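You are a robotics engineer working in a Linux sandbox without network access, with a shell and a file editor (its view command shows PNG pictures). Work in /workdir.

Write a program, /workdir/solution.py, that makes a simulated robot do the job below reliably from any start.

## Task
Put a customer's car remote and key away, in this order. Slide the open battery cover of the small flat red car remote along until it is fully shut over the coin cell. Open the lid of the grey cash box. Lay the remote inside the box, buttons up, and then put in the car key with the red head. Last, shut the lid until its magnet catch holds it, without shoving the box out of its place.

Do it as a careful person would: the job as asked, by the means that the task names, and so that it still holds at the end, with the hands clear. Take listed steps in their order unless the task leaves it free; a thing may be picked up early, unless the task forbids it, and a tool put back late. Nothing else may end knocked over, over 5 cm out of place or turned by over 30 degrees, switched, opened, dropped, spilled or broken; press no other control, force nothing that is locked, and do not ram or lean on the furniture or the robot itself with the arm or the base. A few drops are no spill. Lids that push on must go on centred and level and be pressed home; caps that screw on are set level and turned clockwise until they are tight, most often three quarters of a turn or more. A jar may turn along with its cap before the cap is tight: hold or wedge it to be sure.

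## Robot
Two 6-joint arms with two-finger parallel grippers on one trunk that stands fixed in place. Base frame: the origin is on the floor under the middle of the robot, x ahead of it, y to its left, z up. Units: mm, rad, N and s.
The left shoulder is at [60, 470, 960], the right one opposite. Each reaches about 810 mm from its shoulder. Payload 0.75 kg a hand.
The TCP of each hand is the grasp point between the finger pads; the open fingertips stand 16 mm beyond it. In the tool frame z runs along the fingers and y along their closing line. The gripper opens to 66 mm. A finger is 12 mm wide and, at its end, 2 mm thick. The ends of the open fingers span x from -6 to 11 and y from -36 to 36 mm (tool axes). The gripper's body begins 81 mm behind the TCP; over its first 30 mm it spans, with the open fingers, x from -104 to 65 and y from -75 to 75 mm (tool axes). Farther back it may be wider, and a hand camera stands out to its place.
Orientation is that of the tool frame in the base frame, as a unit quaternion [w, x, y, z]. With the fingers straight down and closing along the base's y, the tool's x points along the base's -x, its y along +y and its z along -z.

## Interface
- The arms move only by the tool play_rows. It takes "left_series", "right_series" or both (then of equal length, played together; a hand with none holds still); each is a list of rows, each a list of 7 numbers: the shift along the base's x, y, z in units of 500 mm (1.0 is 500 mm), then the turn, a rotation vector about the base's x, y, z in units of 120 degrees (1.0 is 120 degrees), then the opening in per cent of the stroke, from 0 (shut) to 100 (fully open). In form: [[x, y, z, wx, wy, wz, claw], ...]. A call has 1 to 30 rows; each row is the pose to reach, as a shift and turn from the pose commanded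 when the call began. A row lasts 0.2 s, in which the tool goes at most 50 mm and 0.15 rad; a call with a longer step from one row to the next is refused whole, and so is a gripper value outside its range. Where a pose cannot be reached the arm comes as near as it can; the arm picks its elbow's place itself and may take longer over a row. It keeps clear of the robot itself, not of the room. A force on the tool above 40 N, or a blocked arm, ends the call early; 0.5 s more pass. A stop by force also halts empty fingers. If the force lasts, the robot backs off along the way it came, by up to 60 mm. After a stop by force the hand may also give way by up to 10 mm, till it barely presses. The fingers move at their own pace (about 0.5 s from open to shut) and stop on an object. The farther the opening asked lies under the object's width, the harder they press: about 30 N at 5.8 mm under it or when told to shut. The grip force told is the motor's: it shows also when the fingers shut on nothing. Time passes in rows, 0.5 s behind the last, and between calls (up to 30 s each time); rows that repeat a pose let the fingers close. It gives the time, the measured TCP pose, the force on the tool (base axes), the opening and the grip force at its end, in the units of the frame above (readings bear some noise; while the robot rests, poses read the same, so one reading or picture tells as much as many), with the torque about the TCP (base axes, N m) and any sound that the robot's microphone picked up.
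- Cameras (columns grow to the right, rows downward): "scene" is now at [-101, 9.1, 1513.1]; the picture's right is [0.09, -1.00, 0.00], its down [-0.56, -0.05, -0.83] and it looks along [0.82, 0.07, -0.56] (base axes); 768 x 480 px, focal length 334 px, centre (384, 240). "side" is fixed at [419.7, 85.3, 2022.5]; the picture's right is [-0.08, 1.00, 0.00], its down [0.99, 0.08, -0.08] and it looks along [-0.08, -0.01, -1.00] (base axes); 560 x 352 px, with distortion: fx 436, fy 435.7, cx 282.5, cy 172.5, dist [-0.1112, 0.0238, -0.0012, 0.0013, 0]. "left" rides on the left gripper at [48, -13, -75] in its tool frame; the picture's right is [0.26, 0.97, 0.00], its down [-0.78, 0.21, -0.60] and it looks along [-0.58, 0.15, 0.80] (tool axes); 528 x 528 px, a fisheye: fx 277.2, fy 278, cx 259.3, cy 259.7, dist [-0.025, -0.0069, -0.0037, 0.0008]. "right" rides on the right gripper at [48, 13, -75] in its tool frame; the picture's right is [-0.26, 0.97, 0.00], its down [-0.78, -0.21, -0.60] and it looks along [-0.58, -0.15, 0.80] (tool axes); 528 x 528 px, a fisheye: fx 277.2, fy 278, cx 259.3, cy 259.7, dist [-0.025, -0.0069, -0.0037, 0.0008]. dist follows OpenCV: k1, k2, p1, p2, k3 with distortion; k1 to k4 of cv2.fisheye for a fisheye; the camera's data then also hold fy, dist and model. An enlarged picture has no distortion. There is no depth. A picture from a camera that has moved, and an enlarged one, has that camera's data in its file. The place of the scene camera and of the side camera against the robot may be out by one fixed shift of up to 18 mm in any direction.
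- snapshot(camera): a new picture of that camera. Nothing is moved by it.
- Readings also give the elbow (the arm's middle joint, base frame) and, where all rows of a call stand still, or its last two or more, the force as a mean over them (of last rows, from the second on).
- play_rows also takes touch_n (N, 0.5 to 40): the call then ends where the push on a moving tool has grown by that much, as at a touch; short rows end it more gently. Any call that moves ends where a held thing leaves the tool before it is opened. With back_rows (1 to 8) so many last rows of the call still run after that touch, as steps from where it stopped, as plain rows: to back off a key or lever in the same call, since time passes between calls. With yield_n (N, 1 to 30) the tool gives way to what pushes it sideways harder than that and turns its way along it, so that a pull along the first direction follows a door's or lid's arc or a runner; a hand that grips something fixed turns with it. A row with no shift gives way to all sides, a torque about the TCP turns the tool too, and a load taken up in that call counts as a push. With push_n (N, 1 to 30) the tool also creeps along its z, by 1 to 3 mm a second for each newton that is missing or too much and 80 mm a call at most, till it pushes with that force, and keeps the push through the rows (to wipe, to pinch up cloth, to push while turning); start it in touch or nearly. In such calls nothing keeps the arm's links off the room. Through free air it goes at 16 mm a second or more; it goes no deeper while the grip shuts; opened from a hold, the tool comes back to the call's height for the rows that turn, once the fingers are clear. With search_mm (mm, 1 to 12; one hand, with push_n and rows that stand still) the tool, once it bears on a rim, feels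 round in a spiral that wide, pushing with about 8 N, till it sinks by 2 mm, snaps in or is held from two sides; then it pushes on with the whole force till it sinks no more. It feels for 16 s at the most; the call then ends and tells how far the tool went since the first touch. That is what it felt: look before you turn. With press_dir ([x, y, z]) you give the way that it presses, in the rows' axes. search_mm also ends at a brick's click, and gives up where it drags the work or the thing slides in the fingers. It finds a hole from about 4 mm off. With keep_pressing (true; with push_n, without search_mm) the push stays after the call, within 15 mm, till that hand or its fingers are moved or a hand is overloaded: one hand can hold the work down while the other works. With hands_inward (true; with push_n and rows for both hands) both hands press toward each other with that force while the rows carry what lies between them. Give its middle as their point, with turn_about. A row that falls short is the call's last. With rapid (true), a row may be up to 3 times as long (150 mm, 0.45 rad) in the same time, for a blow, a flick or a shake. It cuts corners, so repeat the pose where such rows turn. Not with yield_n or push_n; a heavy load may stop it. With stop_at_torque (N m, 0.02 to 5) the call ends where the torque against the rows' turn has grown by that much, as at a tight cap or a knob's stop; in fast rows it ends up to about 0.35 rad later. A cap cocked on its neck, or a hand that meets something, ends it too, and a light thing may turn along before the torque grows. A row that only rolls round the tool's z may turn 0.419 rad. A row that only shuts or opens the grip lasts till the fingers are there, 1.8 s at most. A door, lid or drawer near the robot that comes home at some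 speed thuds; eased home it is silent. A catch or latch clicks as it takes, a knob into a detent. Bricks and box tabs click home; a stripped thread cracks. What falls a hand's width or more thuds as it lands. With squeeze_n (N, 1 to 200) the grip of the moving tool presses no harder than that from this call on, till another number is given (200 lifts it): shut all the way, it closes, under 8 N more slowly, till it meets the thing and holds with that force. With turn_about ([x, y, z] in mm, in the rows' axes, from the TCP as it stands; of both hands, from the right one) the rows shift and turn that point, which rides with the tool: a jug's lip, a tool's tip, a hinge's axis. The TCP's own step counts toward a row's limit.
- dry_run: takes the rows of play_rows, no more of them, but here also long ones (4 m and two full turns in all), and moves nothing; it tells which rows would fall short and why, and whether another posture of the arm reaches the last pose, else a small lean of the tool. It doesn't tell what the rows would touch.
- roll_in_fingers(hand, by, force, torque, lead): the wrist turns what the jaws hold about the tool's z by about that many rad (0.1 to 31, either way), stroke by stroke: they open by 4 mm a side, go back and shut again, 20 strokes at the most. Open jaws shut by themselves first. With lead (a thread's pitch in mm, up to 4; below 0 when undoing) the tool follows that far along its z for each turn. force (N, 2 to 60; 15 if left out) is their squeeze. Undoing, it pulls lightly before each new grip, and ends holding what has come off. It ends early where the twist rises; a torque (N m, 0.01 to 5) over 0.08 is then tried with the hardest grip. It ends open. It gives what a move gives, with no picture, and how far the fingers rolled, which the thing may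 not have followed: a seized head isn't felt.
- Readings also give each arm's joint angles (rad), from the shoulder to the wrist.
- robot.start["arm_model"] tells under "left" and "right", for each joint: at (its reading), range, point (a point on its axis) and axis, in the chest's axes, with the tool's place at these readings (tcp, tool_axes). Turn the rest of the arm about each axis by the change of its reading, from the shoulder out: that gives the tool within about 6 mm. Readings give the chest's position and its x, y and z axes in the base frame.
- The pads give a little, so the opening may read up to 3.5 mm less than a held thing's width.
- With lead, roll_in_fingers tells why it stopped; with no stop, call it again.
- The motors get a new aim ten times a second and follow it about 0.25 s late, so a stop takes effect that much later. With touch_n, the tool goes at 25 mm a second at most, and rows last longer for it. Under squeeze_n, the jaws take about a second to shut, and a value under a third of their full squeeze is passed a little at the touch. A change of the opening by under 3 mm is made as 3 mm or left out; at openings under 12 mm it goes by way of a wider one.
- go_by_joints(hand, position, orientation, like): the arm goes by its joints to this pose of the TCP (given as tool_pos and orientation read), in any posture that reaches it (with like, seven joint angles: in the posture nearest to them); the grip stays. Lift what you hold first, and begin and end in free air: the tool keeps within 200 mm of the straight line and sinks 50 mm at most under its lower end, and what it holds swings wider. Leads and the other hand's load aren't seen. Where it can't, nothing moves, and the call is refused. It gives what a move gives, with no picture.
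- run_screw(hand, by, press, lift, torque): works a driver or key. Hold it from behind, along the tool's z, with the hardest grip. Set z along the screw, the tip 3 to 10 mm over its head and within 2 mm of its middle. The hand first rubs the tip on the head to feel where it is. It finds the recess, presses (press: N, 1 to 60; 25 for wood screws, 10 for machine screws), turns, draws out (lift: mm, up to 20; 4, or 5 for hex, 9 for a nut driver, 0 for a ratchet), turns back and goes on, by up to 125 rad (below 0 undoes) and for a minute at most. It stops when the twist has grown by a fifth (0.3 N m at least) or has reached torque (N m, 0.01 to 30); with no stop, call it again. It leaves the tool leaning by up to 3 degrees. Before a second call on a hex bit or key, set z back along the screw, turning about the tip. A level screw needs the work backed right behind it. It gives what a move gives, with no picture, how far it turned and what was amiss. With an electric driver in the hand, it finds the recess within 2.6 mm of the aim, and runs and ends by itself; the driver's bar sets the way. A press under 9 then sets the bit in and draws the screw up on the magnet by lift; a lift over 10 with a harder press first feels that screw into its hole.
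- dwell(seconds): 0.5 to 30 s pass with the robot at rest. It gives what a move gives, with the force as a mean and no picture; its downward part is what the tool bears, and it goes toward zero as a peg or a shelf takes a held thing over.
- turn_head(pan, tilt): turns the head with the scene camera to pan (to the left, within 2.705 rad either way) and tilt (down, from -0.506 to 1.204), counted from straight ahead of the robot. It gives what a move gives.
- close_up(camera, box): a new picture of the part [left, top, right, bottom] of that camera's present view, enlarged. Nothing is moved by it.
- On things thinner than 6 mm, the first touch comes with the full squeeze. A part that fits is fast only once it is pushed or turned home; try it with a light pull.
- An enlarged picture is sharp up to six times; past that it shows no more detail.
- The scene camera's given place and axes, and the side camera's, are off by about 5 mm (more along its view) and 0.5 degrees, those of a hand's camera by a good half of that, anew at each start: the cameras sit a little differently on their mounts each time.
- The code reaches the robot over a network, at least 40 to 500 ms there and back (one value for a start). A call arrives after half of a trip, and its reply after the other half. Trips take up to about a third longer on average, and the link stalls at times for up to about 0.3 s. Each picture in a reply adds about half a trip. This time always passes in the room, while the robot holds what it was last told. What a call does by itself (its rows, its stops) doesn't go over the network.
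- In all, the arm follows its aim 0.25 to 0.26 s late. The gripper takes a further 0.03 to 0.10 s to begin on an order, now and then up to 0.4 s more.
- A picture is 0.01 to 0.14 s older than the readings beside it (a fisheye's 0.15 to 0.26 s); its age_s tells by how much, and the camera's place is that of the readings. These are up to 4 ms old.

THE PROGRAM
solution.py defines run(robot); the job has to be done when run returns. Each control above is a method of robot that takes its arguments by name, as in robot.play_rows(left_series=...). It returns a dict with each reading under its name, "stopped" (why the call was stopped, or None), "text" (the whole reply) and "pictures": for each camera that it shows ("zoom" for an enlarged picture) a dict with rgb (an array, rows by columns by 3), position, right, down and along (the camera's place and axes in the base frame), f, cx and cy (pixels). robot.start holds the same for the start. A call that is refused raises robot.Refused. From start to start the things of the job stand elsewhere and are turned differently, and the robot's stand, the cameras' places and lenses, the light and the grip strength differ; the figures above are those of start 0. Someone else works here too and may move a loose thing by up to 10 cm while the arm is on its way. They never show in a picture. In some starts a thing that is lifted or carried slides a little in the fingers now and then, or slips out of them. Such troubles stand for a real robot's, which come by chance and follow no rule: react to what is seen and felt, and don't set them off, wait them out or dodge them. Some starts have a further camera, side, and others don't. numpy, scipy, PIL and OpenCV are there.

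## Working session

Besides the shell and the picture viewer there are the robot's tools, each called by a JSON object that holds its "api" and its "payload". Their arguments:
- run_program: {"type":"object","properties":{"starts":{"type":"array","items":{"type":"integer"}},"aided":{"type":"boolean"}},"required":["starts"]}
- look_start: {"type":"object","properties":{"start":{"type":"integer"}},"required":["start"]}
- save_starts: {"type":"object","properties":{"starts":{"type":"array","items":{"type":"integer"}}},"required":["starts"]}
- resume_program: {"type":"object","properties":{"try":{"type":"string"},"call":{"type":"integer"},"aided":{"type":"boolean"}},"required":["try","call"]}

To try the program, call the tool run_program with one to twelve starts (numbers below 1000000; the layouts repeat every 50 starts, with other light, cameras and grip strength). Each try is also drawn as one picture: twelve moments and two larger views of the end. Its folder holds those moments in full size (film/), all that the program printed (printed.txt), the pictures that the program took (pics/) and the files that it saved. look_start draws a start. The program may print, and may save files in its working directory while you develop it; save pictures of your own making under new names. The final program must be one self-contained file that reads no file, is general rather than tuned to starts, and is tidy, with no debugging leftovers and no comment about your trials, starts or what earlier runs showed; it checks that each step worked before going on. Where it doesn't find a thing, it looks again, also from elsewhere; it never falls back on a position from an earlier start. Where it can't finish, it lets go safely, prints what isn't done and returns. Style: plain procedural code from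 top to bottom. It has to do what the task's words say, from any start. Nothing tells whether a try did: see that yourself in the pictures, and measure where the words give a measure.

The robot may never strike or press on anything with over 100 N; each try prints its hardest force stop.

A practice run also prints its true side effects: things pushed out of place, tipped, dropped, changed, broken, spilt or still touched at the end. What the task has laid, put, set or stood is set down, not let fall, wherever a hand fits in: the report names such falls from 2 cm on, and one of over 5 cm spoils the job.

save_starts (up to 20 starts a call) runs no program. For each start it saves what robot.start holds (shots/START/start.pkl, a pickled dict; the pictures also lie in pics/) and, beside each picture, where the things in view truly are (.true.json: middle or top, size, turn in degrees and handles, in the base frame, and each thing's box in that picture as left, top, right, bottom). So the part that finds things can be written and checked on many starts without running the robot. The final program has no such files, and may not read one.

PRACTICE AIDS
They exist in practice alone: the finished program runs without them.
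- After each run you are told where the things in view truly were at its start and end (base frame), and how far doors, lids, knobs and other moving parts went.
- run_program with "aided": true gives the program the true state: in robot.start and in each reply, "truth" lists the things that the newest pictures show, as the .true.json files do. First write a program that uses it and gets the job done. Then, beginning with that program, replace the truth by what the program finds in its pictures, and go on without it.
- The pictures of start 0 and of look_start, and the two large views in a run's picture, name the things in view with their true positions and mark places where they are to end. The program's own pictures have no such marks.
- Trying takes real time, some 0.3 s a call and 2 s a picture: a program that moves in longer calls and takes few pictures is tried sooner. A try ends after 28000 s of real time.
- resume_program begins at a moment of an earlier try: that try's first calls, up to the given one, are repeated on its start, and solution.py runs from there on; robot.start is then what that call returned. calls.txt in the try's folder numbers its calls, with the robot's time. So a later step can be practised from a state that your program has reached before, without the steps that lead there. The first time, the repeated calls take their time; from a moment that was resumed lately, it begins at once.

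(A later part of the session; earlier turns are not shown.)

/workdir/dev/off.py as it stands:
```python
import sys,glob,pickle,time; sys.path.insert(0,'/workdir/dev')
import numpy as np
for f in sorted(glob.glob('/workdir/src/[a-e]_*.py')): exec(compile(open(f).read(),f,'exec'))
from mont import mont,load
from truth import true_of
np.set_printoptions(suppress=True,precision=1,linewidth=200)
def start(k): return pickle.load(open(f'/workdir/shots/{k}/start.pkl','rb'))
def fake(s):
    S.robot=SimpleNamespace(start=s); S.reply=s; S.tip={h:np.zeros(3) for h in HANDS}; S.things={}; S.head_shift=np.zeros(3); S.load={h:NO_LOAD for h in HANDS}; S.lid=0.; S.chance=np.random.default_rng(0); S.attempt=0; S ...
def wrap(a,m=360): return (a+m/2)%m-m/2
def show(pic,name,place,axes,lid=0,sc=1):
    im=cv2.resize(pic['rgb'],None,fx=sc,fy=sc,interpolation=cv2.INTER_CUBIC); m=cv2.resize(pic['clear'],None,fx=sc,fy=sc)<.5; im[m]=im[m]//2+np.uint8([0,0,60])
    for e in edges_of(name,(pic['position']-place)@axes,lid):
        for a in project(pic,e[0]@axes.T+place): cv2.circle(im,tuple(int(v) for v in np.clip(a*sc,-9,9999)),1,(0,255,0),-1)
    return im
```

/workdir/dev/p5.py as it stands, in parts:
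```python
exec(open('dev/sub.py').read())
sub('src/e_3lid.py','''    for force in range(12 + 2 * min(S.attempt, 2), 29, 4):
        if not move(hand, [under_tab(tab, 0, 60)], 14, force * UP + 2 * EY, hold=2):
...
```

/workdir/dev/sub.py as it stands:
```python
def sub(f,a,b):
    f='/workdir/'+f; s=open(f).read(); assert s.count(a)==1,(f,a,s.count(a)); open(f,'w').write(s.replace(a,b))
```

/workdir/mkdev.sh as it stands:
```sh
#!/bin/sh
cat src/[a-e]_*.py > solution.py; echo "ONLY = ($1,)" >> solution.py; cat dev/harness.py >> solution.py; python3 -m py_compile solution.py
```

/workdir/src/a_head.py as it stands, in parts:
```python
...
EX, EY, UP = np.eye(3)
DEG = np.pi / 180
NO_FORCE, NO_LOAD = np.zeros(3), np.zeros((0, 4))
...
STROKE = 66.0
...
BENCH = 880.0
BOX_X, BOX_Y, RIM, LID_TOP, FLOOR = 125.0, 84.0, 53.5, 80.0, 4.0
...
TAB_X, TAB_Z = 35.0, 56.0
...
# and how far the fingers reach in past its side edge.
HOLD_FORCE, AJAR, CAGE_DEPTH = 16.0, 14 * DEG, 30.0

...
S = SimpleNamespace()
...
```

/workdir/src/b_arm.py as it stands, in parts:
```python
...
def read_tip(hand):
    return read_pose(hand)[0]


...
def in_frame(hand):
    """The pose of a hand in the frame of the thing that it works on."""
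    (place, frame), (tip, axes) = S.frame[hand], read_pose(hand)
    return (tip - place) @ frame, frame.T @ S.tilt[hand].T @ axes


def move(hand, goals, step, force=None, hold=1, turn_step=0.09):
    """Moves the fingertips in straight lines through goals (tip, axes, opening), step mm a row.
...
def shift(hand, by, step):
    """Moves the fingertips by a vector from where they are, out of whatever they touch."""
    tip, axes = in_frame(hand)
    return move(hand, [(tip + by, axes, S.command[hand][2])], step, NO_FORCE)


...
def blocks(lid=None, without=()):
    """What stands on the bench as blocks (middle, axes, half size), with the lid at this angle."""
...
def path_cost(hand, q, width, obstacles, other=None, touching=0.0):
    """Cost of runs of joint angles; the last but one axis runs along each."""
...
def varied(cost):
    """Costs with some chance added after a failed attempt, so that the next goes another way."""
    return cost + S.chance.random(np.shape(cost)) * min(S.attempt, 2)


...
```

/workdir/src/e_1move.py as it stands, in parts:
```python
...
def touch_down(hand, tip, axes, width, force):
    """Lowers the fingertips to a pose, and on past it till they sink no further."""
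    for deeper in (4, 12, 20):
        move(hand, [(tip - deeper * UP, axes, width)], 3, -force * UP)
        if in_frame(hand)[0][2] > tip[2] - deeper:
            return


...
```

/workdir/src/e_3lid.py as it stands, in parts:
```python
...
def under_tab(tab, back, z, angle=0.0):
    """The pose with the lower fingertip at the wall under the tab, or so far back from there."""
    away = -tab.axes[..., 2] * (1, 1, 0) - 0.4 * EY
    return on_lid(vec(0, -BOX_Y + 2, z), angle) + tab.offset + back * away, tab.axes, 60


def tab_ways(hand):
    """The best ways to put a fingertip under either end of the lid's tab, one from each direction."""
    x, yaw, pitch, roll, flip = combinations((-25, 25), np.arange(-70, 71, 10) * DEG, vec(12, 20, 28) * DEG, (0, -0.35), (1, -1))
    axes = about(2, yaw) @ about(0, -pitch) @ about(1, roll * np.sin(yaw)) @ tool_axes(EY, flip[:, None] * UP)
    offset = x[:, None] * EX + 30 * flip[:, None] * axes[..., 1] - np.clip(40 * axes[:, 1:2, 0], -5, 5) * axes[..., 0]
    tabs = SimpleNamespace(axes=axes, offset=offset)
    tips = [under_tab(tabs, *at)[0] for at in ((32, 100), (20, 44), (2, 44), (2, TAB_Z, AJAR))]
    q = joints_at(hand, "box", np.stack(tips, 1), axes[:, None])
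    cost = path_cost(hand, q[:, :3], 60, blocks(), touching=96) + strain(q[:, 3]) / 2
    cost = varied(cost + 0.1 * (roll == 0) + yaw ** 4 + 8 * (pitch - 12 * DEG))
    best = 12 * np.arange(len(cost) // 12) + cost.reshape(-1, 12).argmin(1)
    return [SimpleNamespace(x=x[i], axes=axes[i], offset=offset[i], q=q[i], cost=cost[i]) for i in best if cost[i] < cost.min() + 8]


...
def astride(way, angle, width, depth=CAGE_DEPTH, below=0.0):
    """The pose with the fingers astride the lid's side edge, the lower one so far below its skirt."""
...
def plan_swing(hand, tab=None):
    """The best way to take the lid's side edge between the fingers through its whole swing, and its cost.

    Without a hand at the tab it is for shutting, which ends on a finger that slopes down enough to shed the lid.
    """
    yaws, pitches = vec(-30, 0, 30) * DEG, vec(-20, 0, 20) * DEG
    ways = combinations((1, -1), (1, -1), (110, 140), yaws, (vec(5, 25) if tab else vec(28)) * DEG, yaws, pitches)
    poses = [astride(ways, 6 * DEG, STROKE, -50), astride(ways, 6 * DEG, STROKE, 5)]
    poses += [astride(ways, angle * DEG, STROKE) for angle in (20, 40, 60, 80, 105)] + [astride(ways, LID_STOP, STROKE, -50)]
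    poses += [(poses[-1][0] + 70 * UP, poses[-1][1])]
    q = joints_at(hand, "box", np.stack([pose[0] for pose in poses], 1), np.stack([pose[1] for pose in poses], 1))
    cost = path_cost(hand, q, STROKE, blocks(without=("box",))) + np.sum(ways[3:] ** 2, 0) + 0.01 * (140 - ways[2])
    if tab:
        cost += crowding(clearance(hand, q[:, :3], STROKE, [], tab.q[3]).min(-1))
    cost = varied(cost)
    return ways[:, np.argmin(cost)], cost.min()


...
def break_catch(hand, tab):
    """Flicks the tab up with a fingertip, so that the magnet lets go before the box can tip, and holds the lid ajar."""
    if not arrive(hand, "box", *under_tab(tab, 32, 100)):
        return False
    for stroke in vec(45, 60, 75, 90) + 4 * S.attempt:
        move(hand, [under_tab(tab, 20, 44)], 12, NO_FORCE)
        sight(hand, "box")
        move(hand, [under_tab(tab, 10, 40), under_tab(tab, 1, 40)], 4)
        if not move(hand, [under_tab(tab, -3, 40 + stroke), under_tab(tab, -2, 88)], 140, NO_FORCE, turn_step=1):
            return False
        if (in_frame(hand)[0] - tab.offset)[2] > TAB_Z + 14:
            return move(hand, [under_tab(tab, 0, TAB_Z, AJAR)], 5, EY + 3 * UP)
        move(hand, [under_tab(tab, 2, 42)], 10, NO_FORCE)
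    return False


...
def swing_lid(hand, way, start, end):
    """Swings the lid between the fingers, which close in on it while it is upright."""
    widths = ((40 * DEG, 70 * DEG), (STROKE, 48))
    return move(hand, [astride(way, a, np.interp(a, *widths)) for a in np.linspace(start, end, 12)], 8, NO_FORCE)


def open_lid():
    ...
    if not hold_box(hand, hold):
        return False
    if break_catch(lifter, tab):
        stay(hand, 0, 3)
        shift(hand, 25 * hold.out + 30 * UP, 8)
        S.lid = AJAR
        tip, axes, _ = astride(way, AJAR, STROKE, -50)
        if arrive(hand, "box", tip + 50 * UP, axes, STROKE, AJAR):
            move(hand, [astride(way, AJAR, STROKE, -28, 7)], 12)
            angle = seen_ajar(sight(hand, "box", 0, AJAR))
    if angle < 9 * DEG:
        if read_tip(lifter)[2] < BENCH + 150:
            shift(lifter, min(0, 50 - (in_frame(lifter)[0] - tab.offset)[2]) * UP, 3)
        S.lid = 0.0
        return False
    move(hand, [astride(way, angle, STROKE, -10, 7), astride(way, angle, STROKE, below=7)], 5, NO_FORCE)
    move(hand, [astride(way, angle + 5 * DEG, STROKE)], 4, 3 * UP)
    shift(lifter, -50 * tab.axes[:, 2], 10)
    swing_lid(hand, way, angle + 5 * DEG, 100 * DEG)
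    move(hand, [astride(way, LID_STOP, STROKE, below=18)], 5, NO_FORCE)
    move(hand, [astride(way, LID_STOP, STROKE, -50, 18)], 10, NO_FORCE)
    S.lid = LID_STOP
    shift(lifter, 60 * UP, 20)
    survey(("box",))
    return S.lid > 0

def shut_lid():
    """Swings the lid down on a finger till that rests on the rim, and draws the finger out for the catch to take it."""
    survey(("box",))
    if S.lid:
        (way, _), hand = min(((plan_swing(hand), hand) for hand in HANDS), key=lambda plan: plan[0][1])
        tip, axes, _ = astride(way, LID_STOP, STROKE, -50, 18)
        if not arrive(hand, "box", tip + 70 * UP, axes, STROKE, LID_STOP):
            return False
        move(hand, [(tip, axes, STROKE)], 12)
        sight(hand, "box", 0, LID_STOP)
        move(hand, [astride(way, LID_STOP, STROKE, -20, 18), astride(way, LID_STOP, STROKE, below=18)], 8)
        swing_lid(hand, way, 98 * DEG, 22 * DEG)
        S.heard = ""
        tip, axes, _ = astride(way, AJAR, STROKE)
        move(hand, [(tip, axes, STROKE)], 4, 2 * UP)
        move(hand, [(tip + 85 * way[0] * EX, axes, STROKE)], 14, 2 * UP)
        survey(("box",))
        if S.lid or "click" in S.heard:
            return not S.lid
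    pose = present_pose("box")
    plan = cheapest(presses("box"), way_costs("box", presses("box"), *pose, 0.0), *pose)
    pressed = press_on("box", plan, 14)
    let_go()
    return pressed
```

View /workdir/v/m.png

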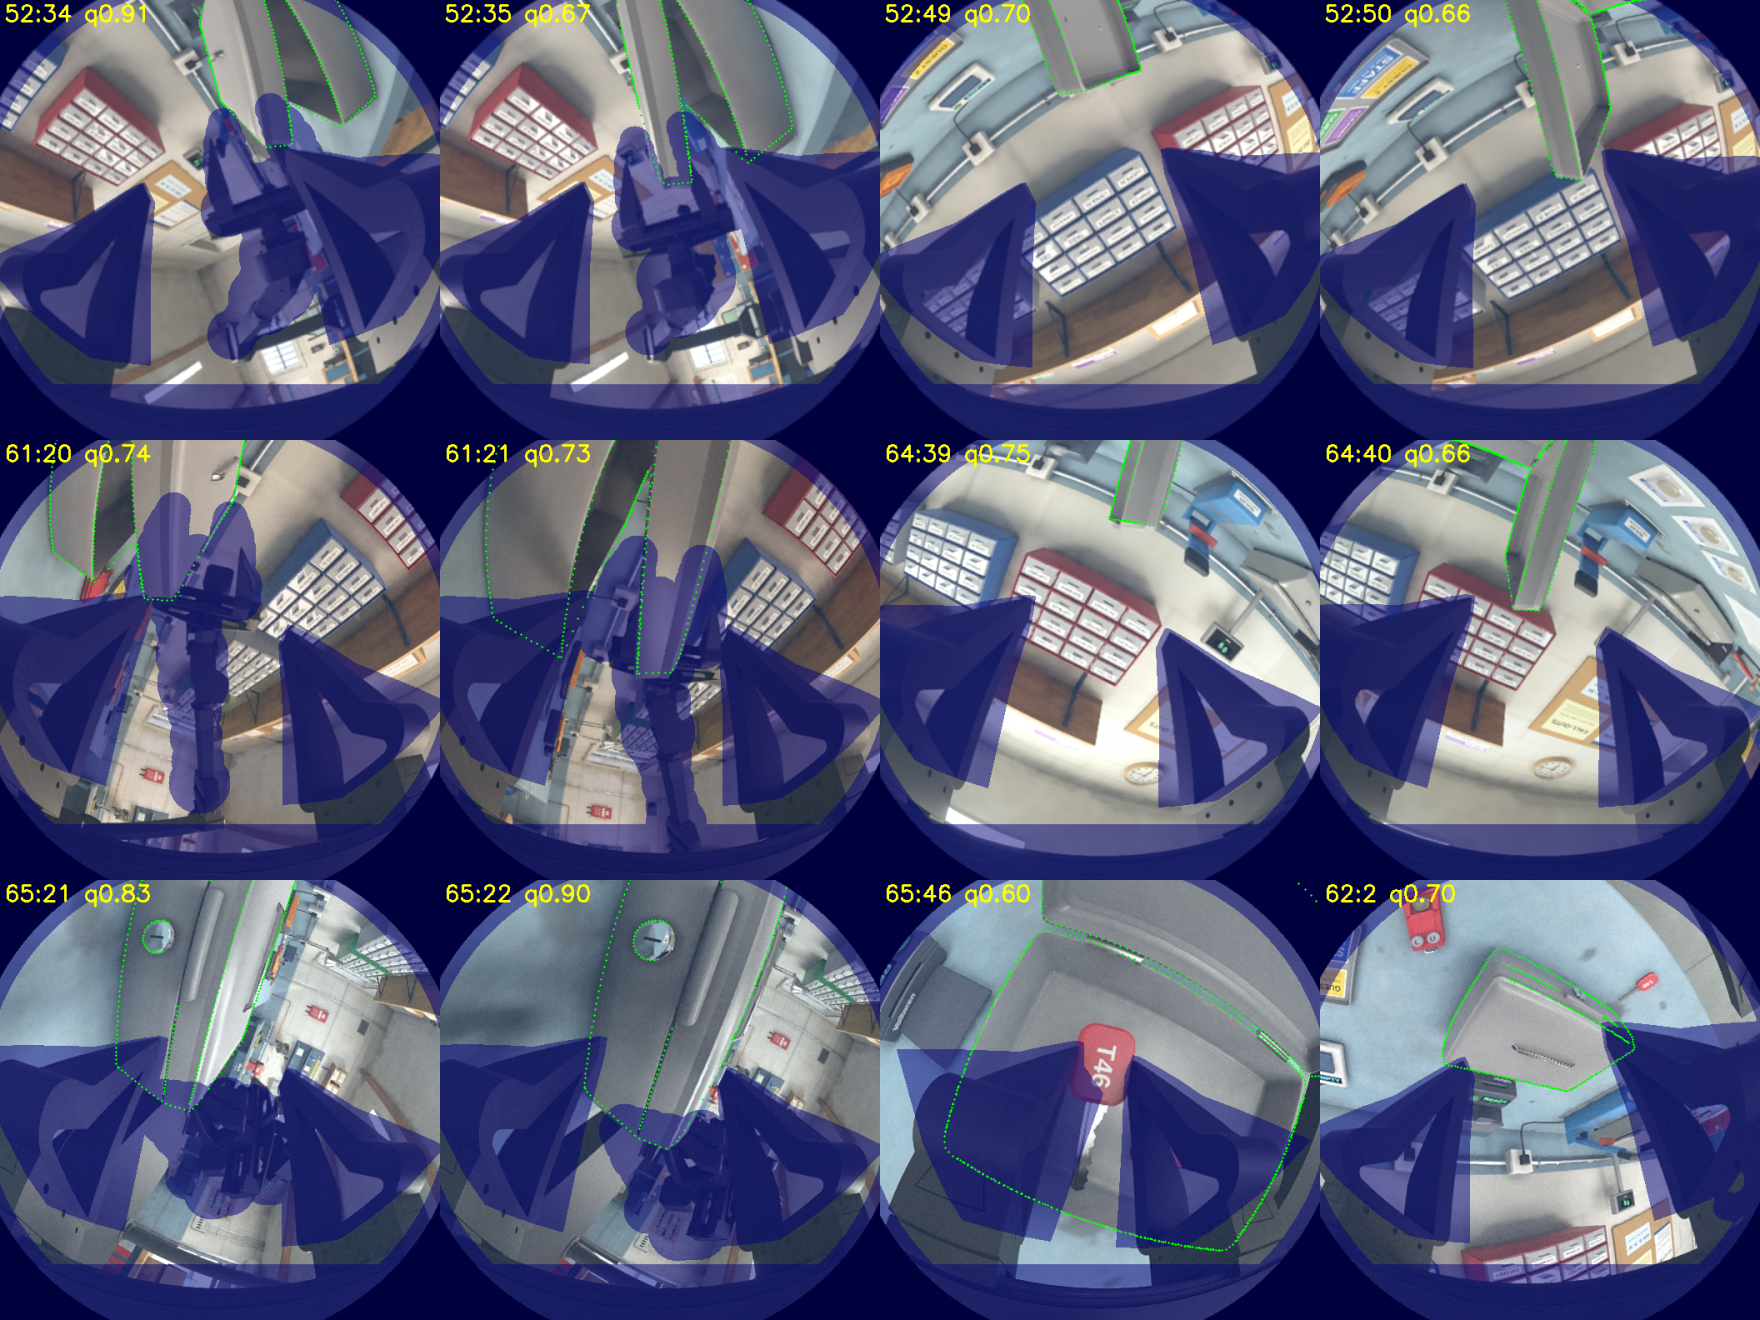

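```bash
cd /workdir && cat > /tmp/ed.py <<'EOF'
exec(open('dev/sub.py').read())
sub('src/a_head.py','16.0, 14 * DEG, 30.0','16.0, 20 * DEG, 32.0')
sub('src/e_3lid.py','''    cost = varied(cost + 0.1 * (roll == 0) + yaw ** 4 + 8 * (pitch - 12 * DEG))''','''    cost = varied(cost + 0.1 * (roll == 0) + yaw ** 4 + 8 * (pitch - 12 * DEG) + 0.7 * (x * axes[:, 0, 0] < 0))''')
sub('src/e_3lid.py','''    cost = path_cost(hand, q, STROKE, blocks(without=("box",))) + np.sum(ways[3:] ** 2, 0) + 0.01 * (140 - ways[2])
''','''    cost = path_cost(hand, q, STROKE, blocks(without=("box",))) + np.sum(ways[3:] ** 2, 0) + 0.02 * (140 - ways[2])
    cost += 1.5 * (ways[0] * ways[1] < 0)
''')
sub('src/e_3lid.py','''    Without a hand at the tab it is for shutting, which ends on a finger that slopes down enough to shed the lid.
''','''    Ways in which the hand's camera faces the hinge see more of the box. Without a hand at the tab
    it is for shutting, which ends on a finger that slopes down enough to shed the lid.
''')
sub('src/e_3lid.py','''    poses = [astride(ways, 6 * DEG, STROKE, -50), astride(ways, 6 * DEG, STROKE, 5)]
''','''    lowest = (12 if tab else 6) * DEG
    poses = [astride(ways, lowest, STROKE, -50), astride(ways, lowest, STROKE, 5)]
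''')
sub('src/e_3lid.py','''[under_tab(tab, 0, TAB_Z, AJAR)], 5, EY + 3 * UP)''','''[under_tab(tab, -6, TAB_Z, AJAR)], 5, 2 * UP)''')
sub('src/e_3lid.py','''[under_tab(tab, 10, 40), under_tab(tab, 1, 40)], 4)''','''[under_tab(tab, 10, 40), under_tab(tab, -min(S.attempt, 2), 40)], 4, NO_FORCE)''')
sub('src/e_3lid.py','''astride(way, AJAR, STROKE, -28, 7)], 12)''','''astride(way, AJAR, STROKE, -28, 13)], 12)''')
sub('src/e_3lid.py','''    if angle < 9 * DEG:
        if read_tip(lifter)[2] < BENCH + 150:
            shift(lifter, min(0, 50 - (in_frame(lifter)[0] - tab.offset)[2]) * UP, 3)
''','''    if angle < 12 * DEG:
        if read_tip(lifter)[2] < BENCH + 180:
            shift(lifter, min(0, LID_TOP + 2 - (in_frame(lifter)[0] - tab.offset)[2]) * UP, 4)
''')
sub('src/e_3lid.py','''[astride(way, angle, STROKE, -10, 7), astride(way, angle, STROKE, below=7)]''','''[astride(way, angle, STROKE, -10, 13), astride(way, angle, STROKE, below=13)]''')
sub('src/e_3lid.py','''    shift(lifter, -50 * tab.axes[:, 2], 10)''','''    shift(lifter, -60 * tab.axes[:, 2] * (1, 1, 0), 10)''')
sub('src/e_3lid.py','''        swing_lid(hand, way, 98 * DEG, 22 * DEG)
        S.heard = ""
        tip, axes, _ = astride(way, AJAR, STROKE)
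        move(hand, [(tip, axes, STROKE)], 4, 2 * UP)
        move(hand, [(tip + 85 * way[0] * EX, axes, STROKE)], 14, 2 * UP)
''','''        swing_lid(hand, way, 98 * DEG, AJAR)
        S.heard = ""
        touch_down(hand, *astride(way, 8 * DEG, STROKE), 2)
        shift(hand, 11 * UP, 3)
        shift(hand, 90 * way[0] * EX + 16 * UP, 10)
''')
sub('src/e_3lid.py','''and draws the finger out for the catch to take it."""''','''eases the finger off it and draws it out."""''')
sub('src/e_3lid.py','''Swings the lid down on a finger till that rests on the rim, eases''','''Swings the lid down on a finger till that rests on the rim, then eases''')
EOF
python3 /tmp/ed.py && sh mkdev.sh 0,1,2,3,4,5 && cat dev/t11.py && OMP_NUM_THREADS=1 python3 dev/t11.py 2 8 9 11 12 14 15 | cut -c1-200
```

```text
exec(open('/workdir/dev/off.py').read())
def layout(i):
    s=start(i); fake(s)
    t,T=true_of(i); S.tip={h:vec(3,0,17) for h in HANDS}; S.attempt=0; S.chance=np.random.default_rng(0); S.lid=0.; S.things={}
    S.box_place=None; S.view=prepared(s['pictures']['scene'],'scene'); S.front=bench_front(S.view)
    for n in t:
        c=vec(*t[n][:2],BENCH); A=about(2,t[n][2]*DEG); S.things[n]=(c-(n=='key')*20.5*A[:,0],A)
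    return t
def lidtxt():
    c,h,hold,tab,way=plan_opening(); z=tab.axes[:,2]; hz=hold.axes[:,2]
    return c,f" | hold {h[0]} {hold.point[0]:4.0f} {hold.point[1]:3.0f} l{np.degrees(np.arcsin(hz@np.cross(UP,hold.out))):3.0f} {hold.cost:3.0f} tab {tab.x:3.0f} y{np.degrees(np.arctan2(-z[0],z[1])):3.0f} p{-np.degrees(np.arcsin(z[2])):2.0f} {tab.cost:3.0f} sw {way[0]:2.0f} {c-hold.cost-tab.cost:3.0f}"
def settle(n,onward):
    o=''
    for _ in range(4):
        d=plan_detour(n,onward)
        if not d: break
        a,p=d; o+=f" {a.__name__}{p.hand[0].upper()}({p.place[0]:.0f},{p.place[1]:.0f}{',lid' if p.place[2]>900 else ''})"; S.things[n]=(p.place,p.turn)
    return o
def one(i):
    t=layout(i); t0=time.time(); S.box_home=S.things['box']
    f=lambda *poses: way_costs("remote", pinches(), *poses, 0.0).min((0, 2))
    o=f"{i:2d}"+settle('remote',f)+f" cov {f(*present_pose('remote'))[0]:.0f} |"
    for _ in range(2):
        for n in ('remote','key'): x=settle(n,stowing_cost(n)); o+=(' '+n[0]+x)*bool(x)
        pl=better_box_pose()
        if pl is None: break
        o+=f" box{(pl[0]-S.box_home[0])[:2].round()}{yaw_of(S.box_home[1].T@pl[1])/DEG:.0f}"; S.things['box']=pl
    c,x=lidtxt()
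    if c>6: o+=x
    S.lid=LID_STOP
    for n in ('remote','key'):
        o+=' |'+settle(n,stowing_cost(n)); places,turns,cost=poses_in_box(n)
        d=cheapest(grips(n), cost + way_costs(n, grips(n), *present_pose(n), LID_STOP), places, turns); o+=f" {d.hand[0]} {d.cost:.0f}"
        S.things[n]=(d.place,d.turn)
    return o+f" {time.time()-t0:.0f}s"
if __name__=='__main__':
    from multiprocessing import Pool
    for o in Pool(2).map(one,[int(a) for a in sys.argv[1:]] or range(50)): print(o)
 2 cov 0 | r carryR(325,-240) | r 1 | l 1 10s
 8 cov 0 | | r 5 | l 5 5s
 9 cov 0 | | r 3 | l 2 5s
11 cov 0 | | r 1 | l 13 8s
12 cov 0 | | r 7 | l 0 5s
14 cov 0 | k dragL(332,280) | r 3 | l 3 10s
15 cov 0 | | r 9 | l 3 10s
```

{"api": "run_program", "payload": {"starts": [50,54,55,56,57,63,68,69,70,71,73,76], "aided": true}}

```text
start 50: the program ran to its end; ended at 544 s after 228 calls; force stops 0; side effects: none; picture: runs/053_start50/film.png
truly, at the start (base frame, mm): red car remote battery cover middle [390.0, -64.0, 894.0], slid to 24.0 (shut 0.0, open 24.0); cash box lid middle [503.0, 106.0, 956.0], turned to -0.0 degrees (shut 0.0, open 105.0); red car remote middle [389.0, -65.0, 886.0], turned 150.0 degrees; cash box top [503.0, 108.0, 884.0], turned 5.0 degrees; car key middle [543.0, 272.0, 883.0], turned 143.0 degrees; battery pack middle [570.0, -570.0, 906.0], turned -82.0 degrees; cash box middle [503.0, 108.0, 906.0], turned 5.0 degrees; access card middle [547.0, -322.0, 883.0], turned -91.0 degrees; red car remote unlock button middle [393.0, -39.0, 896.0], slid to -0.0 (shut 0.0, open 2.0); red car remote lock button middle [409.0, -49.0, 896.0], slid to -0.0 (shut 0.0, open 2.0); battery pack middle [560.0, -680.0, 906.0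], turned -95.0 degrees; coin cell middle [378.0, -84.0, 890.0], turned 150.0 degrees; card tray middle [580.0, -270.0, 886.0], turned -90.0 degrees; access card middle [613.0, -322.0, 883.0], turned -89.0 degrees; access card middle [547.0, -218.0, 883.0], turned -91.0 degrees
truly, at the end (base frame, mm): red car remote battery cover middle [568.0, 88.0, 898.0], slid to 0.0 (shut 0.0, open 24.0); cash box lid middle [506.0, 244.0, 1014.0], turned to 105.0 degrees (shut 0.0, open 105.0); red car remote middle [546.0, 89.0, 890.0], turned -92.0 degrees; cash box top [519.0, 114.0, 884.0], turned 6.0 degrees; car key middle [515.0, 317.0, 883.0], turned 145.0 degrees; blister pack middle [501.0, 479.0, 884.0], turned -88.0 degrees; blister pack middle [500.0, 569.0, 884.0], turned -87.0 degrees; blister pack middle [501.0, 659.0, 884.0], turned -91.0 degrees; battery pack middle [570.0, -570.0, 906.0], turned -82.0 degrees; access card middle [547.0, -322.0, 883.0], turned -91.0 degrees; battery pack middle [560.0, -680.0, 906.0], turned -95.0 degrees; card tray middle [580.0, -270.0, 886.0], turned -90.0 degrees; access card middle [613.0, -322.0, 883.0], turned -89.0 degrees
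truly, parts that move: red car remote battery cover slides from 0 (shut) to 24 (open) mm: 24 at the start, -0 to 24 on the way, 0 at the end; cash box lid turns from 0 (shut) to 105 (open) degrees: -0 at the start, -0 to 105 on the way, 105 at the end; red car remote unlock button slides from 0 (shut) to 2 (open) mm: -0 at the start, -0 to -0 on the way, -0 at the end; red car remote lock button slides from 0 (shut) to 2 (open) mm: -0 at the start, -0 to -0 on the way, -0 at the end; label printer print button slides from 0 (shut) to 2 (open) mm: -0 at the start, -0 to -0 on the way, -0 at the end; electronics bench cards drawer slides from 0 (shut) to 330 (open) mm: 0 at the start, 0 to 0 on the way, 0 at the end; label printer lid turns from 0 (shut) to 100 (open) degrees: -0 at the start, -0 to -0 on the way, -0 at the end; heat sealer arm turns from 0 (shut) to 28 (open) degrees: -0 at the start, -0 to -0 on the way, -0 at the end
Not done: putting the key in the box, shutting the box, leaving the box in its place (five attempts failed).
42 cover 24.4 24.0; 56 cover 4.2 4.1; 65 HEARD thud; 73 cover -0.1 0.0; 76 == shut-bat True [503 108 5]; 125 carry remote r c4 True; 169 carry key l c1 True; 212 hold_box l True 0 lid -0.0; 230 break_catch r True 1 lid 20.4; 244 ajar 23 lid 23.2; 282 == open-box True [517 116 6]; 326 carry remote l c3 True; 326 == layi-rem True [517 116 6]; 364 sight#39 key NONE q0.23 lid0 d [0. 0. 0.] tilt [0. 0. 0.] tip [-2.2  0.9 88. ]; 364 carry key l c116 False; 364 == putt-key False [517 116 6]; 408 sight#41 key NONE q0.23 lid0 d [0. 0. 0.] tilt [0. 0. 0.] tip [-1.3  4.7 83.9]; 408 carry key l c116 False; 408 == putt-key False [518 115 6]; 450 sight#43 key NONE q0.19 lid0 d [0. 0. 0.] tilt [0. 0. 0.] tip [-2.   4.5 83.1]; 450 carry key l c116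 False; 450 == putt-key False [518 115 6]; 492 sight#45 key NONE q0.22 lid0 d [0. 0. 0.] tilt [0. 0. 0.] tip [-0.4  3.3 84.1]; 492 carry key l c116 False; 492 == putt-key False [518 115 6]; 533 sight#47 key NONE q0.19 lid0 d [0. 0. 0.] tilt [0. 0. 0.] tip [-2.5  5.9 90.1]; 533 carry key l c116 False; 533 == putt-key False [519 115 6]

start 54: the program ran to its end; ended at 403 s after 179 calls; force stops 0; side effects: none; picture: runs/053_start54/film.png
truly, at the start (base frame, mm): red car remote battery cover middle [399.0, -168.0, 894.0], slid to 24.0 (shut 0.0, open 24.0); cash box lid middle [412.0, 14.0, 956.0], turned to -0.0 degrees (shut 0.0, open 105.0); red car remote middle [398.0, -169.0, 886.0], turned 153.0 degrees; cash box top [413.0, 16.0, 884.0], turned -20.0 degrees; car key middle [501.0, 225.0, 883.0], turned 71.0 degrees; blister pack middle [450.0, 469.0, 884.0], turned -87.0 degrees; blister pack middle [451.0, 559.0, 884.0], turned -91.0 degrees; blister pack middle [451.0, 379.0, 884.0], turned -88.0 degrees; access card middle [497.0, -422.0, 883.0], turned -91.0 degrees; access card middle [497.0, -318.0, 883.0], turned -91.0 degrees; card tray middle [530.0, -370.0, 886.0], turned -90.0 degrees; access card middle [563.0, -422.0, 883.0], turned -89.0 degrees; battery pack middle [520.0, -670.0, 906.0], turned -82.0 degrees; coin cell middle [388.0, -189.0, 890.0], turned 153.0 degrees; access card middle [563.0, -318.0, 883.0], turned -90.0 degrees; red car remote lock button middle [418.0, -152.0, 896.0], slid to -0.0 (shut 0.0, open 2.0)
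truly, at the end (base frame, mm): red car remote battery cover middle [365.0, 9.0, 898.0], slid to 0.0 (shut 0.0, open 24.0); cash box lid middle [413.0, 10.0, 956.0], turned to -0.0 degrees (shut 0.0, open 105.0); red car remote middle [372.0, 30.0, 890.0], turned 160.0 degrees; cash box top [414.0, 13.0, 884.0], turned -21.0 degrees; car key middle [439.0, -23.0, 887.0], turned 159.0 degrees; blister pack middle [450.0, 469.0, 884.0], turned -87.0 degrees; blister pack middle [451.0, 379.0, 884.0], turned -88.0 degrees; blister pack middle [451.0, 559.0, 884.0], turned -91.0 degrees; access card middle [497.0, -422.0, 883.0], turned -91.0 degrees; access card middle [497.0, -318.0, 883.0], turned -91.0 degrees; card tray middle [530.0, -370.0, 886.0], turned -90.0 degrees; access card middle [563.0, -422.0, 883.0], turned -89.0 degrees; battery pack middle [520.0, -670.0, 906.0], turned -82.0 degrees; access card middle [563.0, -318.0, 883.0], turned -90.0 degrees
truly, parts that move: red car remote battery cover slides from 0 (shut) to 24 (open) mm: 24 at the start, -0 to 24 on the way, 0 at the end; cash box lid turns from 0 (shut) to 105 (open) degrees: -0 at the start, -0 to 105 on the way, -0 at the end; red car remote lock button slides from 0 (shut) to 2 (open) mm: -0 at the start, -0 to -0 on the way, -0 at the end; red car remote unlock button slides from 0 (shut) to 2 (open) mm: -0 at the start, -0 to -0 on the way, -0 at the end; electronics bench cards drawer slides from 0 (shut) to 330 (open) mm: 0 at the start, 0 to 0 on the way, 0 at the end; label printer print button slides from 0 (shut) to 2 (open) mm: -0 at the start, -0 to -0 on the way, -0 at the end; heat sealer arm turns from 0 (shut) to 28 (open) degrees: -0 at the start, -0 to -0 on the way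, -0 at the end; label printer lid turns from 0 (shut) to 100 (open) degrees: -0 at the start, -0 to -0 on the way, -0 at the end
38 cover 24.2 24.0; 50 cover 3.8 3.9; 58 HEARD thud; 71 cover -0.1 0.0; 74 == shut-bat True [413 16 -20]; 113 hold_box l True 0 lid -0.0; 132 break_catch r True 1 lid 18.5; 146 ajar 20 lid 20.9; 184 == open-box True [424 25 -21]; 227 carry remote r c1 True; 227 == layi-rem True [423 25 -21]; 241 carry key l c1 False; 241 == putt-key False [423 25 -21]; 257 carry key l c1 False; 257 == putt-key False [423 25 -21]; 313 carry key l c2 True; 313 == putt-key True [423 23 -21]; 353 HEARD click; 369 == shut-box True [406 31 -25]; 402 move_box off [ 0.9 -3.4] -0.6; 402 == leav-box True [414 13 -21]

start 55: the program ran to its end; ended at 586 s after 238 calls; force stops 0; side effects: none; picture: runs/053_start55/film.png
truly, at the start (base frame, mm): red car remote battery cover middle [362.0, -194.0, 894.0], slid to 24.0 (shut 0.0, open 24.0); cash box lid middle [423.0, 32.0, 956.0], turned to -0.0 degrees (shut 0.0, open 105.0); red car remote middle [363.0, -194.0, 886.0], turned -102.0 degrees; cash box top [422.0, 30.0, 884.0], turned 139.0 degrees; car key middle [510.0, 230.0, 883.0], turned 87.0 degrees; blister pack middle [451.0, 509.0, 884.0], turned -91.0 degrees; blister pack middle [450.0, 419.0, 884.0], turned -87.0 degrees; access card middle [497.0, -472.0, 883.0], turned -91.0 degrees; blister pack middle [451.0, 329.0, 884.0], turned -88.0 degrees; access card middle [497.0, -368.0, 883.0], turned -91.0 degrees; card tray middle [530.0, -420.0, 886.0], turned -90.0 degrees; access card middle [563.0, -472.0, 883.0], turned -89.0 degrees; red car remote unlock button middle [338.0, -198.0, 896.0], slid to -0.0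 (shut 0.0, open 2.0); coin cell middle [385.0, -198.0, 890.0], turned -102.0 degrees; access card middle [563.0, -368.0, 883.0], turned -90.0 degrees; red car remote lock button middle [341.0, -180.0, 896.0], slid to -0.0 (shut 0.0, open 2.0)
truly, at the end (base frame, mm): red car remote battery cover middle [381.0, 38.0, 898.0], slid to 0.0 (shut 0.0, open 24.0); cash box lid middle [424.0, 33.0, 956.0], turned to -0.0 degrees (shut 0.0, open 105.0); red car remote middle [389.0, 59.0, 890.0], turned 159.0 degrees; cash box top [423.0, 31.0, 884.0], turned 140.0 degrees; car key middle [442.0, 19.0, 887.0], turned 79.0 degrees; blister pack middle [451.0, 509.0, 884.0], turned -91.0 degrees; blister pack middle [450.0, 419.0, 884.0], turned -87.0 degrees; access card middle [497.0, -472.0, 883.0], turned -91.0 degrees; blister pack middle [451.0, 329.0, 884.0], turned -88.0 degrees; access card middle [497.0, -368.0, 883.0], turned -91.0 degrees; card tray middle [530.0, -420.0, 886.0], turned -90.0 degrees; access card middle [563.0, -472.0, 883.0], turned -89.0 degrees; access card middle [563.0, -368.0, 883.0], turned -90.0 degrees; battery pack middle [520.0, -720.0, 906.0], turned -82.0 degrees; key record middle [450.0, 780.0, 880.0], its own corners [[336.0, 648.0, 880.0], [545.0, 633.0, 880.0], [564.0, 912.0, 880.0], [355.0, 927.0, 880.0]], 100% lying open
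truly, parts that move: red car remote battery cover slides from 0 (shut) to 24 (open) mm: 24 at the start, -0 to 24 on the way, 0 at the end; cash box lid turns from 0 (shut) to 105 (open) degrees: -0 at the start, -0 to 105 on the way, -0 at the end; red car remote unlock button slides from 0 (shut) to 2 (open) mm: -0 at the start, -0 to -0 on the way, -0 at the end; red car remote lock button slides from 0 (shut) to 2 (open) mm: -0 at the start, -0 to -0 on the way, -0 at the end; label printer print button slides from 0 (shut) to 2 (open) mm: -0 at the start, -0 to -0 on the way, -0 at the end; electronics bench cards drawer slides from 0 (shut) to 330 (open) mm: 0 at the start, 0 to 0 on the way, 0 at the end; heat sealer arm turns from 0 (shut) to 28 (open) degrees: -0 at the start, -0 to -0 on the way, -0 at the end; label printer lid turns from 0 (shut) to 100 (open) degrees: -0 at the start, -0 to -0 on the way, -0 at the end
37 cover 24.5 24.0; 51 cover 4.1 4.0; 60 HEARD thud; 70 cover -0.1 0.0; 74 == shut-bat True [422 30 139]; 133 carry remote r c9 True; 179 carry remote l c5 True; 232 move_box off [8.1 3.8] 0.1; 259 hold_box r True 0 lid -0.0; 278 break_catch l True 1 lid 16.1; 295 ajar 18 lid 18.4; 332 == open-box True [444 10 164]; 380 sight#39 remote NONE q0.31 lid0 d [0. 0. 0.] tilt [6.2 8.7 0. ] tip [  1.1 -11.   53.1]; 380 carry remote l c1 False; 380 == layi-rem False [429 -35 176]; 431 carry remote l c7 True; 431 == layi-rem True [429 -35 176]; 477 carry key l c2 True; 477 == putt-key True [428 -35 176]; 518 HEARD click; 535 == shut-box True [415 -34 179]; 585 move_box off [0.4 1.2] 0.5; 585 == leav-box True [423 31 140]

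start 56: the program ran to its end; ended at 440 s after 185 calls; force stops 1, the hardest at 40 N; side effects: none; picture: runs/053_start56/film.png
truly, at the start (base frame, mm): red car remote battery cover middle [445.0, -147.0, 894.0], slid to 24.0 (shut 0.0, open 24.0); cash box lid middle [518.0, 80.0, 956.0], turned to -0.0 degrees (shut 0.0, open 105.0); red car remote middle [446.0, -147.0, 886.0], turned -84.0 degrees; car key middle [399.0, 161.0, 883.0], turned 99.0 degrees; blister pack middle [451.0, 429.0, 884.0], turned -88.0 degrees; blister pack middle [450.0, 519.0, 884.0], turned -87.0 degrees; blister pack middle [451.0, 609.0, 884.0], turned -91.0 degrees; access card middle [497.0, -372.0, 883.0], turned -91.0 degrees; battery pack middle [520.0, -620.0, 906.0], turned -82.0 degrees; card tray middle [530.0, -320.0, 886.0], turned -90.0 degrees; access card middle [563.0, -372.0, 883.0], turned -89.0 degrees; access card middle [497.0, -268.0, 883.0], turned -91.0 degrees; battery pack middle [510.0, -730.0, 906.0], turned -95.0 degrees; red car remote unlock button middle [423.0, -159.0, 896.0], slid to -0.0 (shut 0.0, open 2.0); access card middle [563.0, -268.0, 883.0], turned -90.0 degrees; red car remote lock button middle [421.0, -140.0, 896.0], slid to -0.0 (shut 0.0, open 2.0)
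truly, at the end (base frame, mm): red car remote battery cover middle [532.0, 65.0, 898.0], slid to 0.0 (shut 0.0, open 24.0); cash box lid middle [518.0, 80.0, 956.0], turned to -0.0 degrees (shut 0.0, open 105.0); red car remote middle [529.0, 43.0, 890.0], turned -8.0 degrees; car key middle [520.0, 134.0, 887.0], turned -9.0 degrees; blister pack middle [451.0, 429.0, 884.0], turned -88.0 degrees; blister pack middle [450.0, 519.0, 884.0], turned -87.0 degrees; blister pack middle [451.0, 609.0, 884.0], turned -91.0 degrees; access card middle [497.0, -372.0, 883.0], turned -91.0 degrees; battery pack middle [520.0, -620.0, 906.0], turned -82.0 degrees; card tray middle [530.0, -320.0, 886.0], turned -90.0 degrees; access card middle [563.0, -372.0, 883.0], turned -89.0 degrees; access card middle [497.0, -268.0, 883.0], turned -91.0 degrees; battery pack middle [510.0, -730.0, 906.0], turned -95.0 degrees; access card middle [563.0, -268.0, 883.0], turned -90.0 degrees
truly, parts that move: red car remote battery cover slides from 0 (shut) to 24 (open) mm: 24 at the start, -0 to 24 on the way, 0 at the end; cash box lid turns from 0 (shut) to 105 (open) degrees: -0 at the start, -0 to 105 on the way, -0 at the end; red car remote unlock button slides from 0 (shut) to 2 (open) mm: -0 at the start, -0 to -0 on the way, -0 at the end; red car remote lock button slides from 0 (shut) to 2 (open) mm: -0 at the start, -0 to -0 on the way, -0 at the end; label printer print button slides from 0 (shut) to 2 (open) mm: -0 at the start, -0 to -0 on the way, -0 at the end; electronics bench cards drawer slides from 0 (shut) to 330 (open) mm: 0 at the start, 0 to 0 on the way, 0 at the end; label printer lid turns from 0 (shut) to 100 (open) degrees: -0 at the start, -0 to -0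 on the way, -0 at the end; heat sealer arm turns from 0 (shut) to 28 (open) degrees: -0 at the start, -0 to -0 on the way, -0 at the end
36 cover 24.0 24.0; 50 cover 3.8 4.0; 59 STOP stopped in row 6 (right hand): the force on the tool passed its limit at 40 N (the reading; 59 HEARD thud; 67 cover -0.2 0.0; 70 == shut-bat True [520 80 -90]; 106 drag key l c1 True; 135 hold_box l True 0 lid -0.0; 168 HEARD click; 181 break_catch r True 3 lid 17.9; 196 ajar 20 lid 20.6; 242 == open-box True [527 72 -89]; 301 carry remote r c7 True; 301 == layi-rem True [527 72 -90]; 350 carry key l c1 True; 350 == putt-key True [527 71 -89]; 397 HEARD click; 404 == shut-box True [526 73 -90]; 438 move_box off [ 0.6 -0.1] 1.2; 438 == leav-box True [521 80 -89]

start 57: the program ran to its end; ended at 979 s after 405 calls; force stops 6, the hardest at 40 N; side effects: none; picture: runs/053_start57/film.png
truly, at the start (base frame, mm): red car remote battery cover middle [393.0, -150.0, 894.0], slid to 24.0 (shut 0.0, open 24.0); cash box lid middle [441.0, 34.0, 956.0], turned to -0.0 degrees (shut 0.0, open 105.0); red car remote middle [392.0, -149.0, 886.0], turned 70.0 degrees; car key middle [623.0, 297.0, 883.0], turned -78.0 degrees; blister pack middle [500.0, 519.0, 884.0], turned -87.0 degrees; blister pack middle [501.0, 429.0, 884.0], turned -88.0 degrees; blister pack middle [501.0, 609.0, 884.0], turned -91.0 degrees; access card middle [547.0, -372.0, 883.0], turned -91.0 degrees; battery pack middle [570.0, -620.0, 906.0], turned -82.0 degrees; red car remote lock button middle [411.0, -166.0, 896.0], slid to -0.0 (shut 0.0, open 2.0); card tray middle [580.0, -320.0, 886.0], turned -90.0 degrees; access card middle [547.0, -268.0, 883.0], turned -91.0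 degrees; access card middle [613.0, -372.0, 883.0], turned -89.0 degrees; coin cell middle [371.0, -142.0, 890.0], turned 70.0 degrees; red car remote unlock button middle [418.0, -148.0, 896.0], slid to -0.0 (shut 0.0, open 2.0); battery pack middle [560.0, -730.0, 906.0], turned -95.0 degrees
truly, at the end (base frame, mm): red car remote battery cover middle [433.0, -28.0, 898.0], slid to 0.0 (shut 0.0, open 24.0); cash box lid middle [439.0, 29.0, 956.0], turned to -0.0 degrees (shut 0.0, open 105.0); red car remote middle [441.0, -7.0, 890.0], turned 158.0 degrees; car key middle [471.0, 82.0, 887.0], turned -3.0 degrees; blister pack middle [500.0, 519.0, 884.0], turned -87.0 degrees; blister pack middle [501.0, 429.0, 884.0], turned -88.0 degrees; blister pack middle [501.0, 609.0, 884.0], turned -91.0 degrees; access card middle [547.0, -372.0, 883.0], turned -91.0 degrees; battery pack middle [570.0, -620.0, 906.0], turned -82.0 degrees; card tray middle [580.0, -320.0, 886.0], turned -90.0 degrees; access card middle [547.0, -268.0, 883.0], turned -91.0 degrees; access card middle [613.0, -372.0, 883.0], turned -89.0 degrees
truly, parts that move: red car remote battery cover slides from 0 (shut) to 24 (open) mm: 24 at the start, -0 to 24 on the way, 0 at the end; cash box lid turns from 0 (shut) to 105 (open) degrees: -0 at the start, -0 to 105 on the way, -0 at the end; red car remote lock button slides from 0 (shut) to 2 (open) mm: -0 at the start, -0 to -0 on the way, -0 at the end; red car remote unlock button slides from 0 (shut) to 2 (open) mm: -0 at the start, -0 to -0 on the way, -0 at the end; electronics bench cards drawer slides from 0 (shut) to 330 (open) mm: 0 at the start, 0 to 0 on the way, 0 at the end; label printer print button slides from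 0 (shut) to 2 (open) mm: -0 at the start, -0 to -0 on the way, -0 at the end; heat sealer arm turns from 0 (shut) to 28 (open) degrees: -0 at the start, -0 to -0 on the way, -0 at the end; label printer lid turns from 0 (shut) to 100 (open) degrees: -0 at the start, -0 to -0 on the way, -0 at the end
35 cover 24.8 24.0; 49 cover 4.4 4.0; 59 HEARD thud; 68 cover 0.5 0.0; 71 == shut-bat True [443 34 -101]; 116 hold_box r True 0 lid -0.0; 143 break_catch l True 1 lid 20.6; 158 ajar 0 lid 22.7; 165 == open-box False [463 44 -101]; 166 HEARD click; 218 hold_box r True 1 lid -0.0; 244 break_catch l True 2 lid -0.0; 261 ajar 0 lid -0.0; 267 == open-box False [483 50 -102]; 319 hold_box r True 2 lid -0.0; 346 break_catch l True 3 lid 22.5; 362 ajar 0 lid 24.2; 368 == open-box False [502 58 -102]; 370 HEARD click; 421 hold_box r True 3 lid -0.0; 448 break_catch l True 4 lid 0.1; 458 sight#51 box NONE q0.35 lid20 d [0. 0. 0.] tilt [0. 0. 0.] tip [166.5  -6.4 189.9]; 464 == open-box False [523 61 -104]; 512 hold_box r True 4 lid -0.0; 538 break_catch l True 5 lid 20.2; 552 ajar 21 lid 22.3; 600 == open-box True [532 70 -105]; 627 STOP stopped in row 8 (right hand): the held thing left the tool; the commanded pose is now the; 630 carry remote r c4 False; 630 == layi-rem False [532 70 -105]; 699 carry remote r c4 True; 699 == layi-rem True [532 70 -105]; 756 carry key l c4 True; 756 == putt-key True [532 70 -105]; 803 HEARD click; 811 == shut-box True [534 71 -105]; 832 STOP stopped in row 6 (left hand): the force on the tool passed its limit at 40 N (the readings; 834 STOP stopped in row 4 (left hand): the force on the tool passed its limit at 40 N (the readings; 836 STOP stopped in row 4 (left hand): the force on the tool passed its limit at 40 N (the readings; 844 SHORT left  row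 1 (row 1: the arm is stretched; short by 12.0 mm and 0.035 rad); 846 move_box off [67.8 31.3] -3.8; 846 == leav-box False [513 67 -104]; 849 SHORT left  row 1 (row 1: the arm is stretched; short by 20.0 mm and 0.07 rad); 876 STOP stopped in row 4 (right hand): the force on the tool passed its limit at 40 N (the reading; 877 STOP stopped in row 3 (right hand): the force on the tool passed its limit at 40 N (the reading; 879 STOP stopped in row 3 (right hand): the force on the tool passed its limit at 40 N (the reading; 893 move_box off [61.2 28.5] -2.7; 893 == leav-box False [506 64 -103]; 934 move_box off [-9.8  5.9] -0.8; 934 == leav-box False [434 40 -101]; 976 move_box off [-2.  -5.2] -1.1; 976 == leav-box True [441 29 -102]

start 63: the program ran to its end; ended at 552 s after 241 calls; force stops 0; side effects: none; picture: runs/053_start63/film.png
truly, at the start (base frame, mm): red car remote battery cover middle [352.0, -131.0, 894.0], slid to 24.0 (shut 0.0, open 24.0); cash box lid middle [437.0, 76.0, 956.0], turned to -0.0 degrees (shut 0.0, open 105.0); red car remote middle [351.0, -132.0, 886.0], turned 133.0 degrees; cash box top [436.0, 74.0, 884.0], turned 156.0 degrees; car key middle [368.0, 342.0, 883.0], turned -127.0 degrees; blister pack middle [451.0, 429.0, 884.0], turned -88.0 degrees; blister pack middle [450.0, 519.0, 884.0], turned -87.0 degrees; blister pack middle [451.0, 609.0, 884.0], turned -91.0 degrees; access card middle [497.0, -372.0, 883.0], turned -91.0 degrees; battery pack middle [520.0, -620.0, 906.0], turned -82.0 degrees; card tray middle [530.0, -320.0, 886.0], turned -90.0 degrees; access card middle [563.0, -372.0, 883.0], turned -89.0 degrees; access card middle [497.0, -268.0, 883.0], turned -91.0 degrees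; battery pack middle [510.0, -730.0, 906.0], turned -95.0 degrees; coin cell middle [335.0, -147.0, 890.0], turned 133.0 degrees; access card middle [563.0, -268.0, 883.0], turned -90.0 degrees
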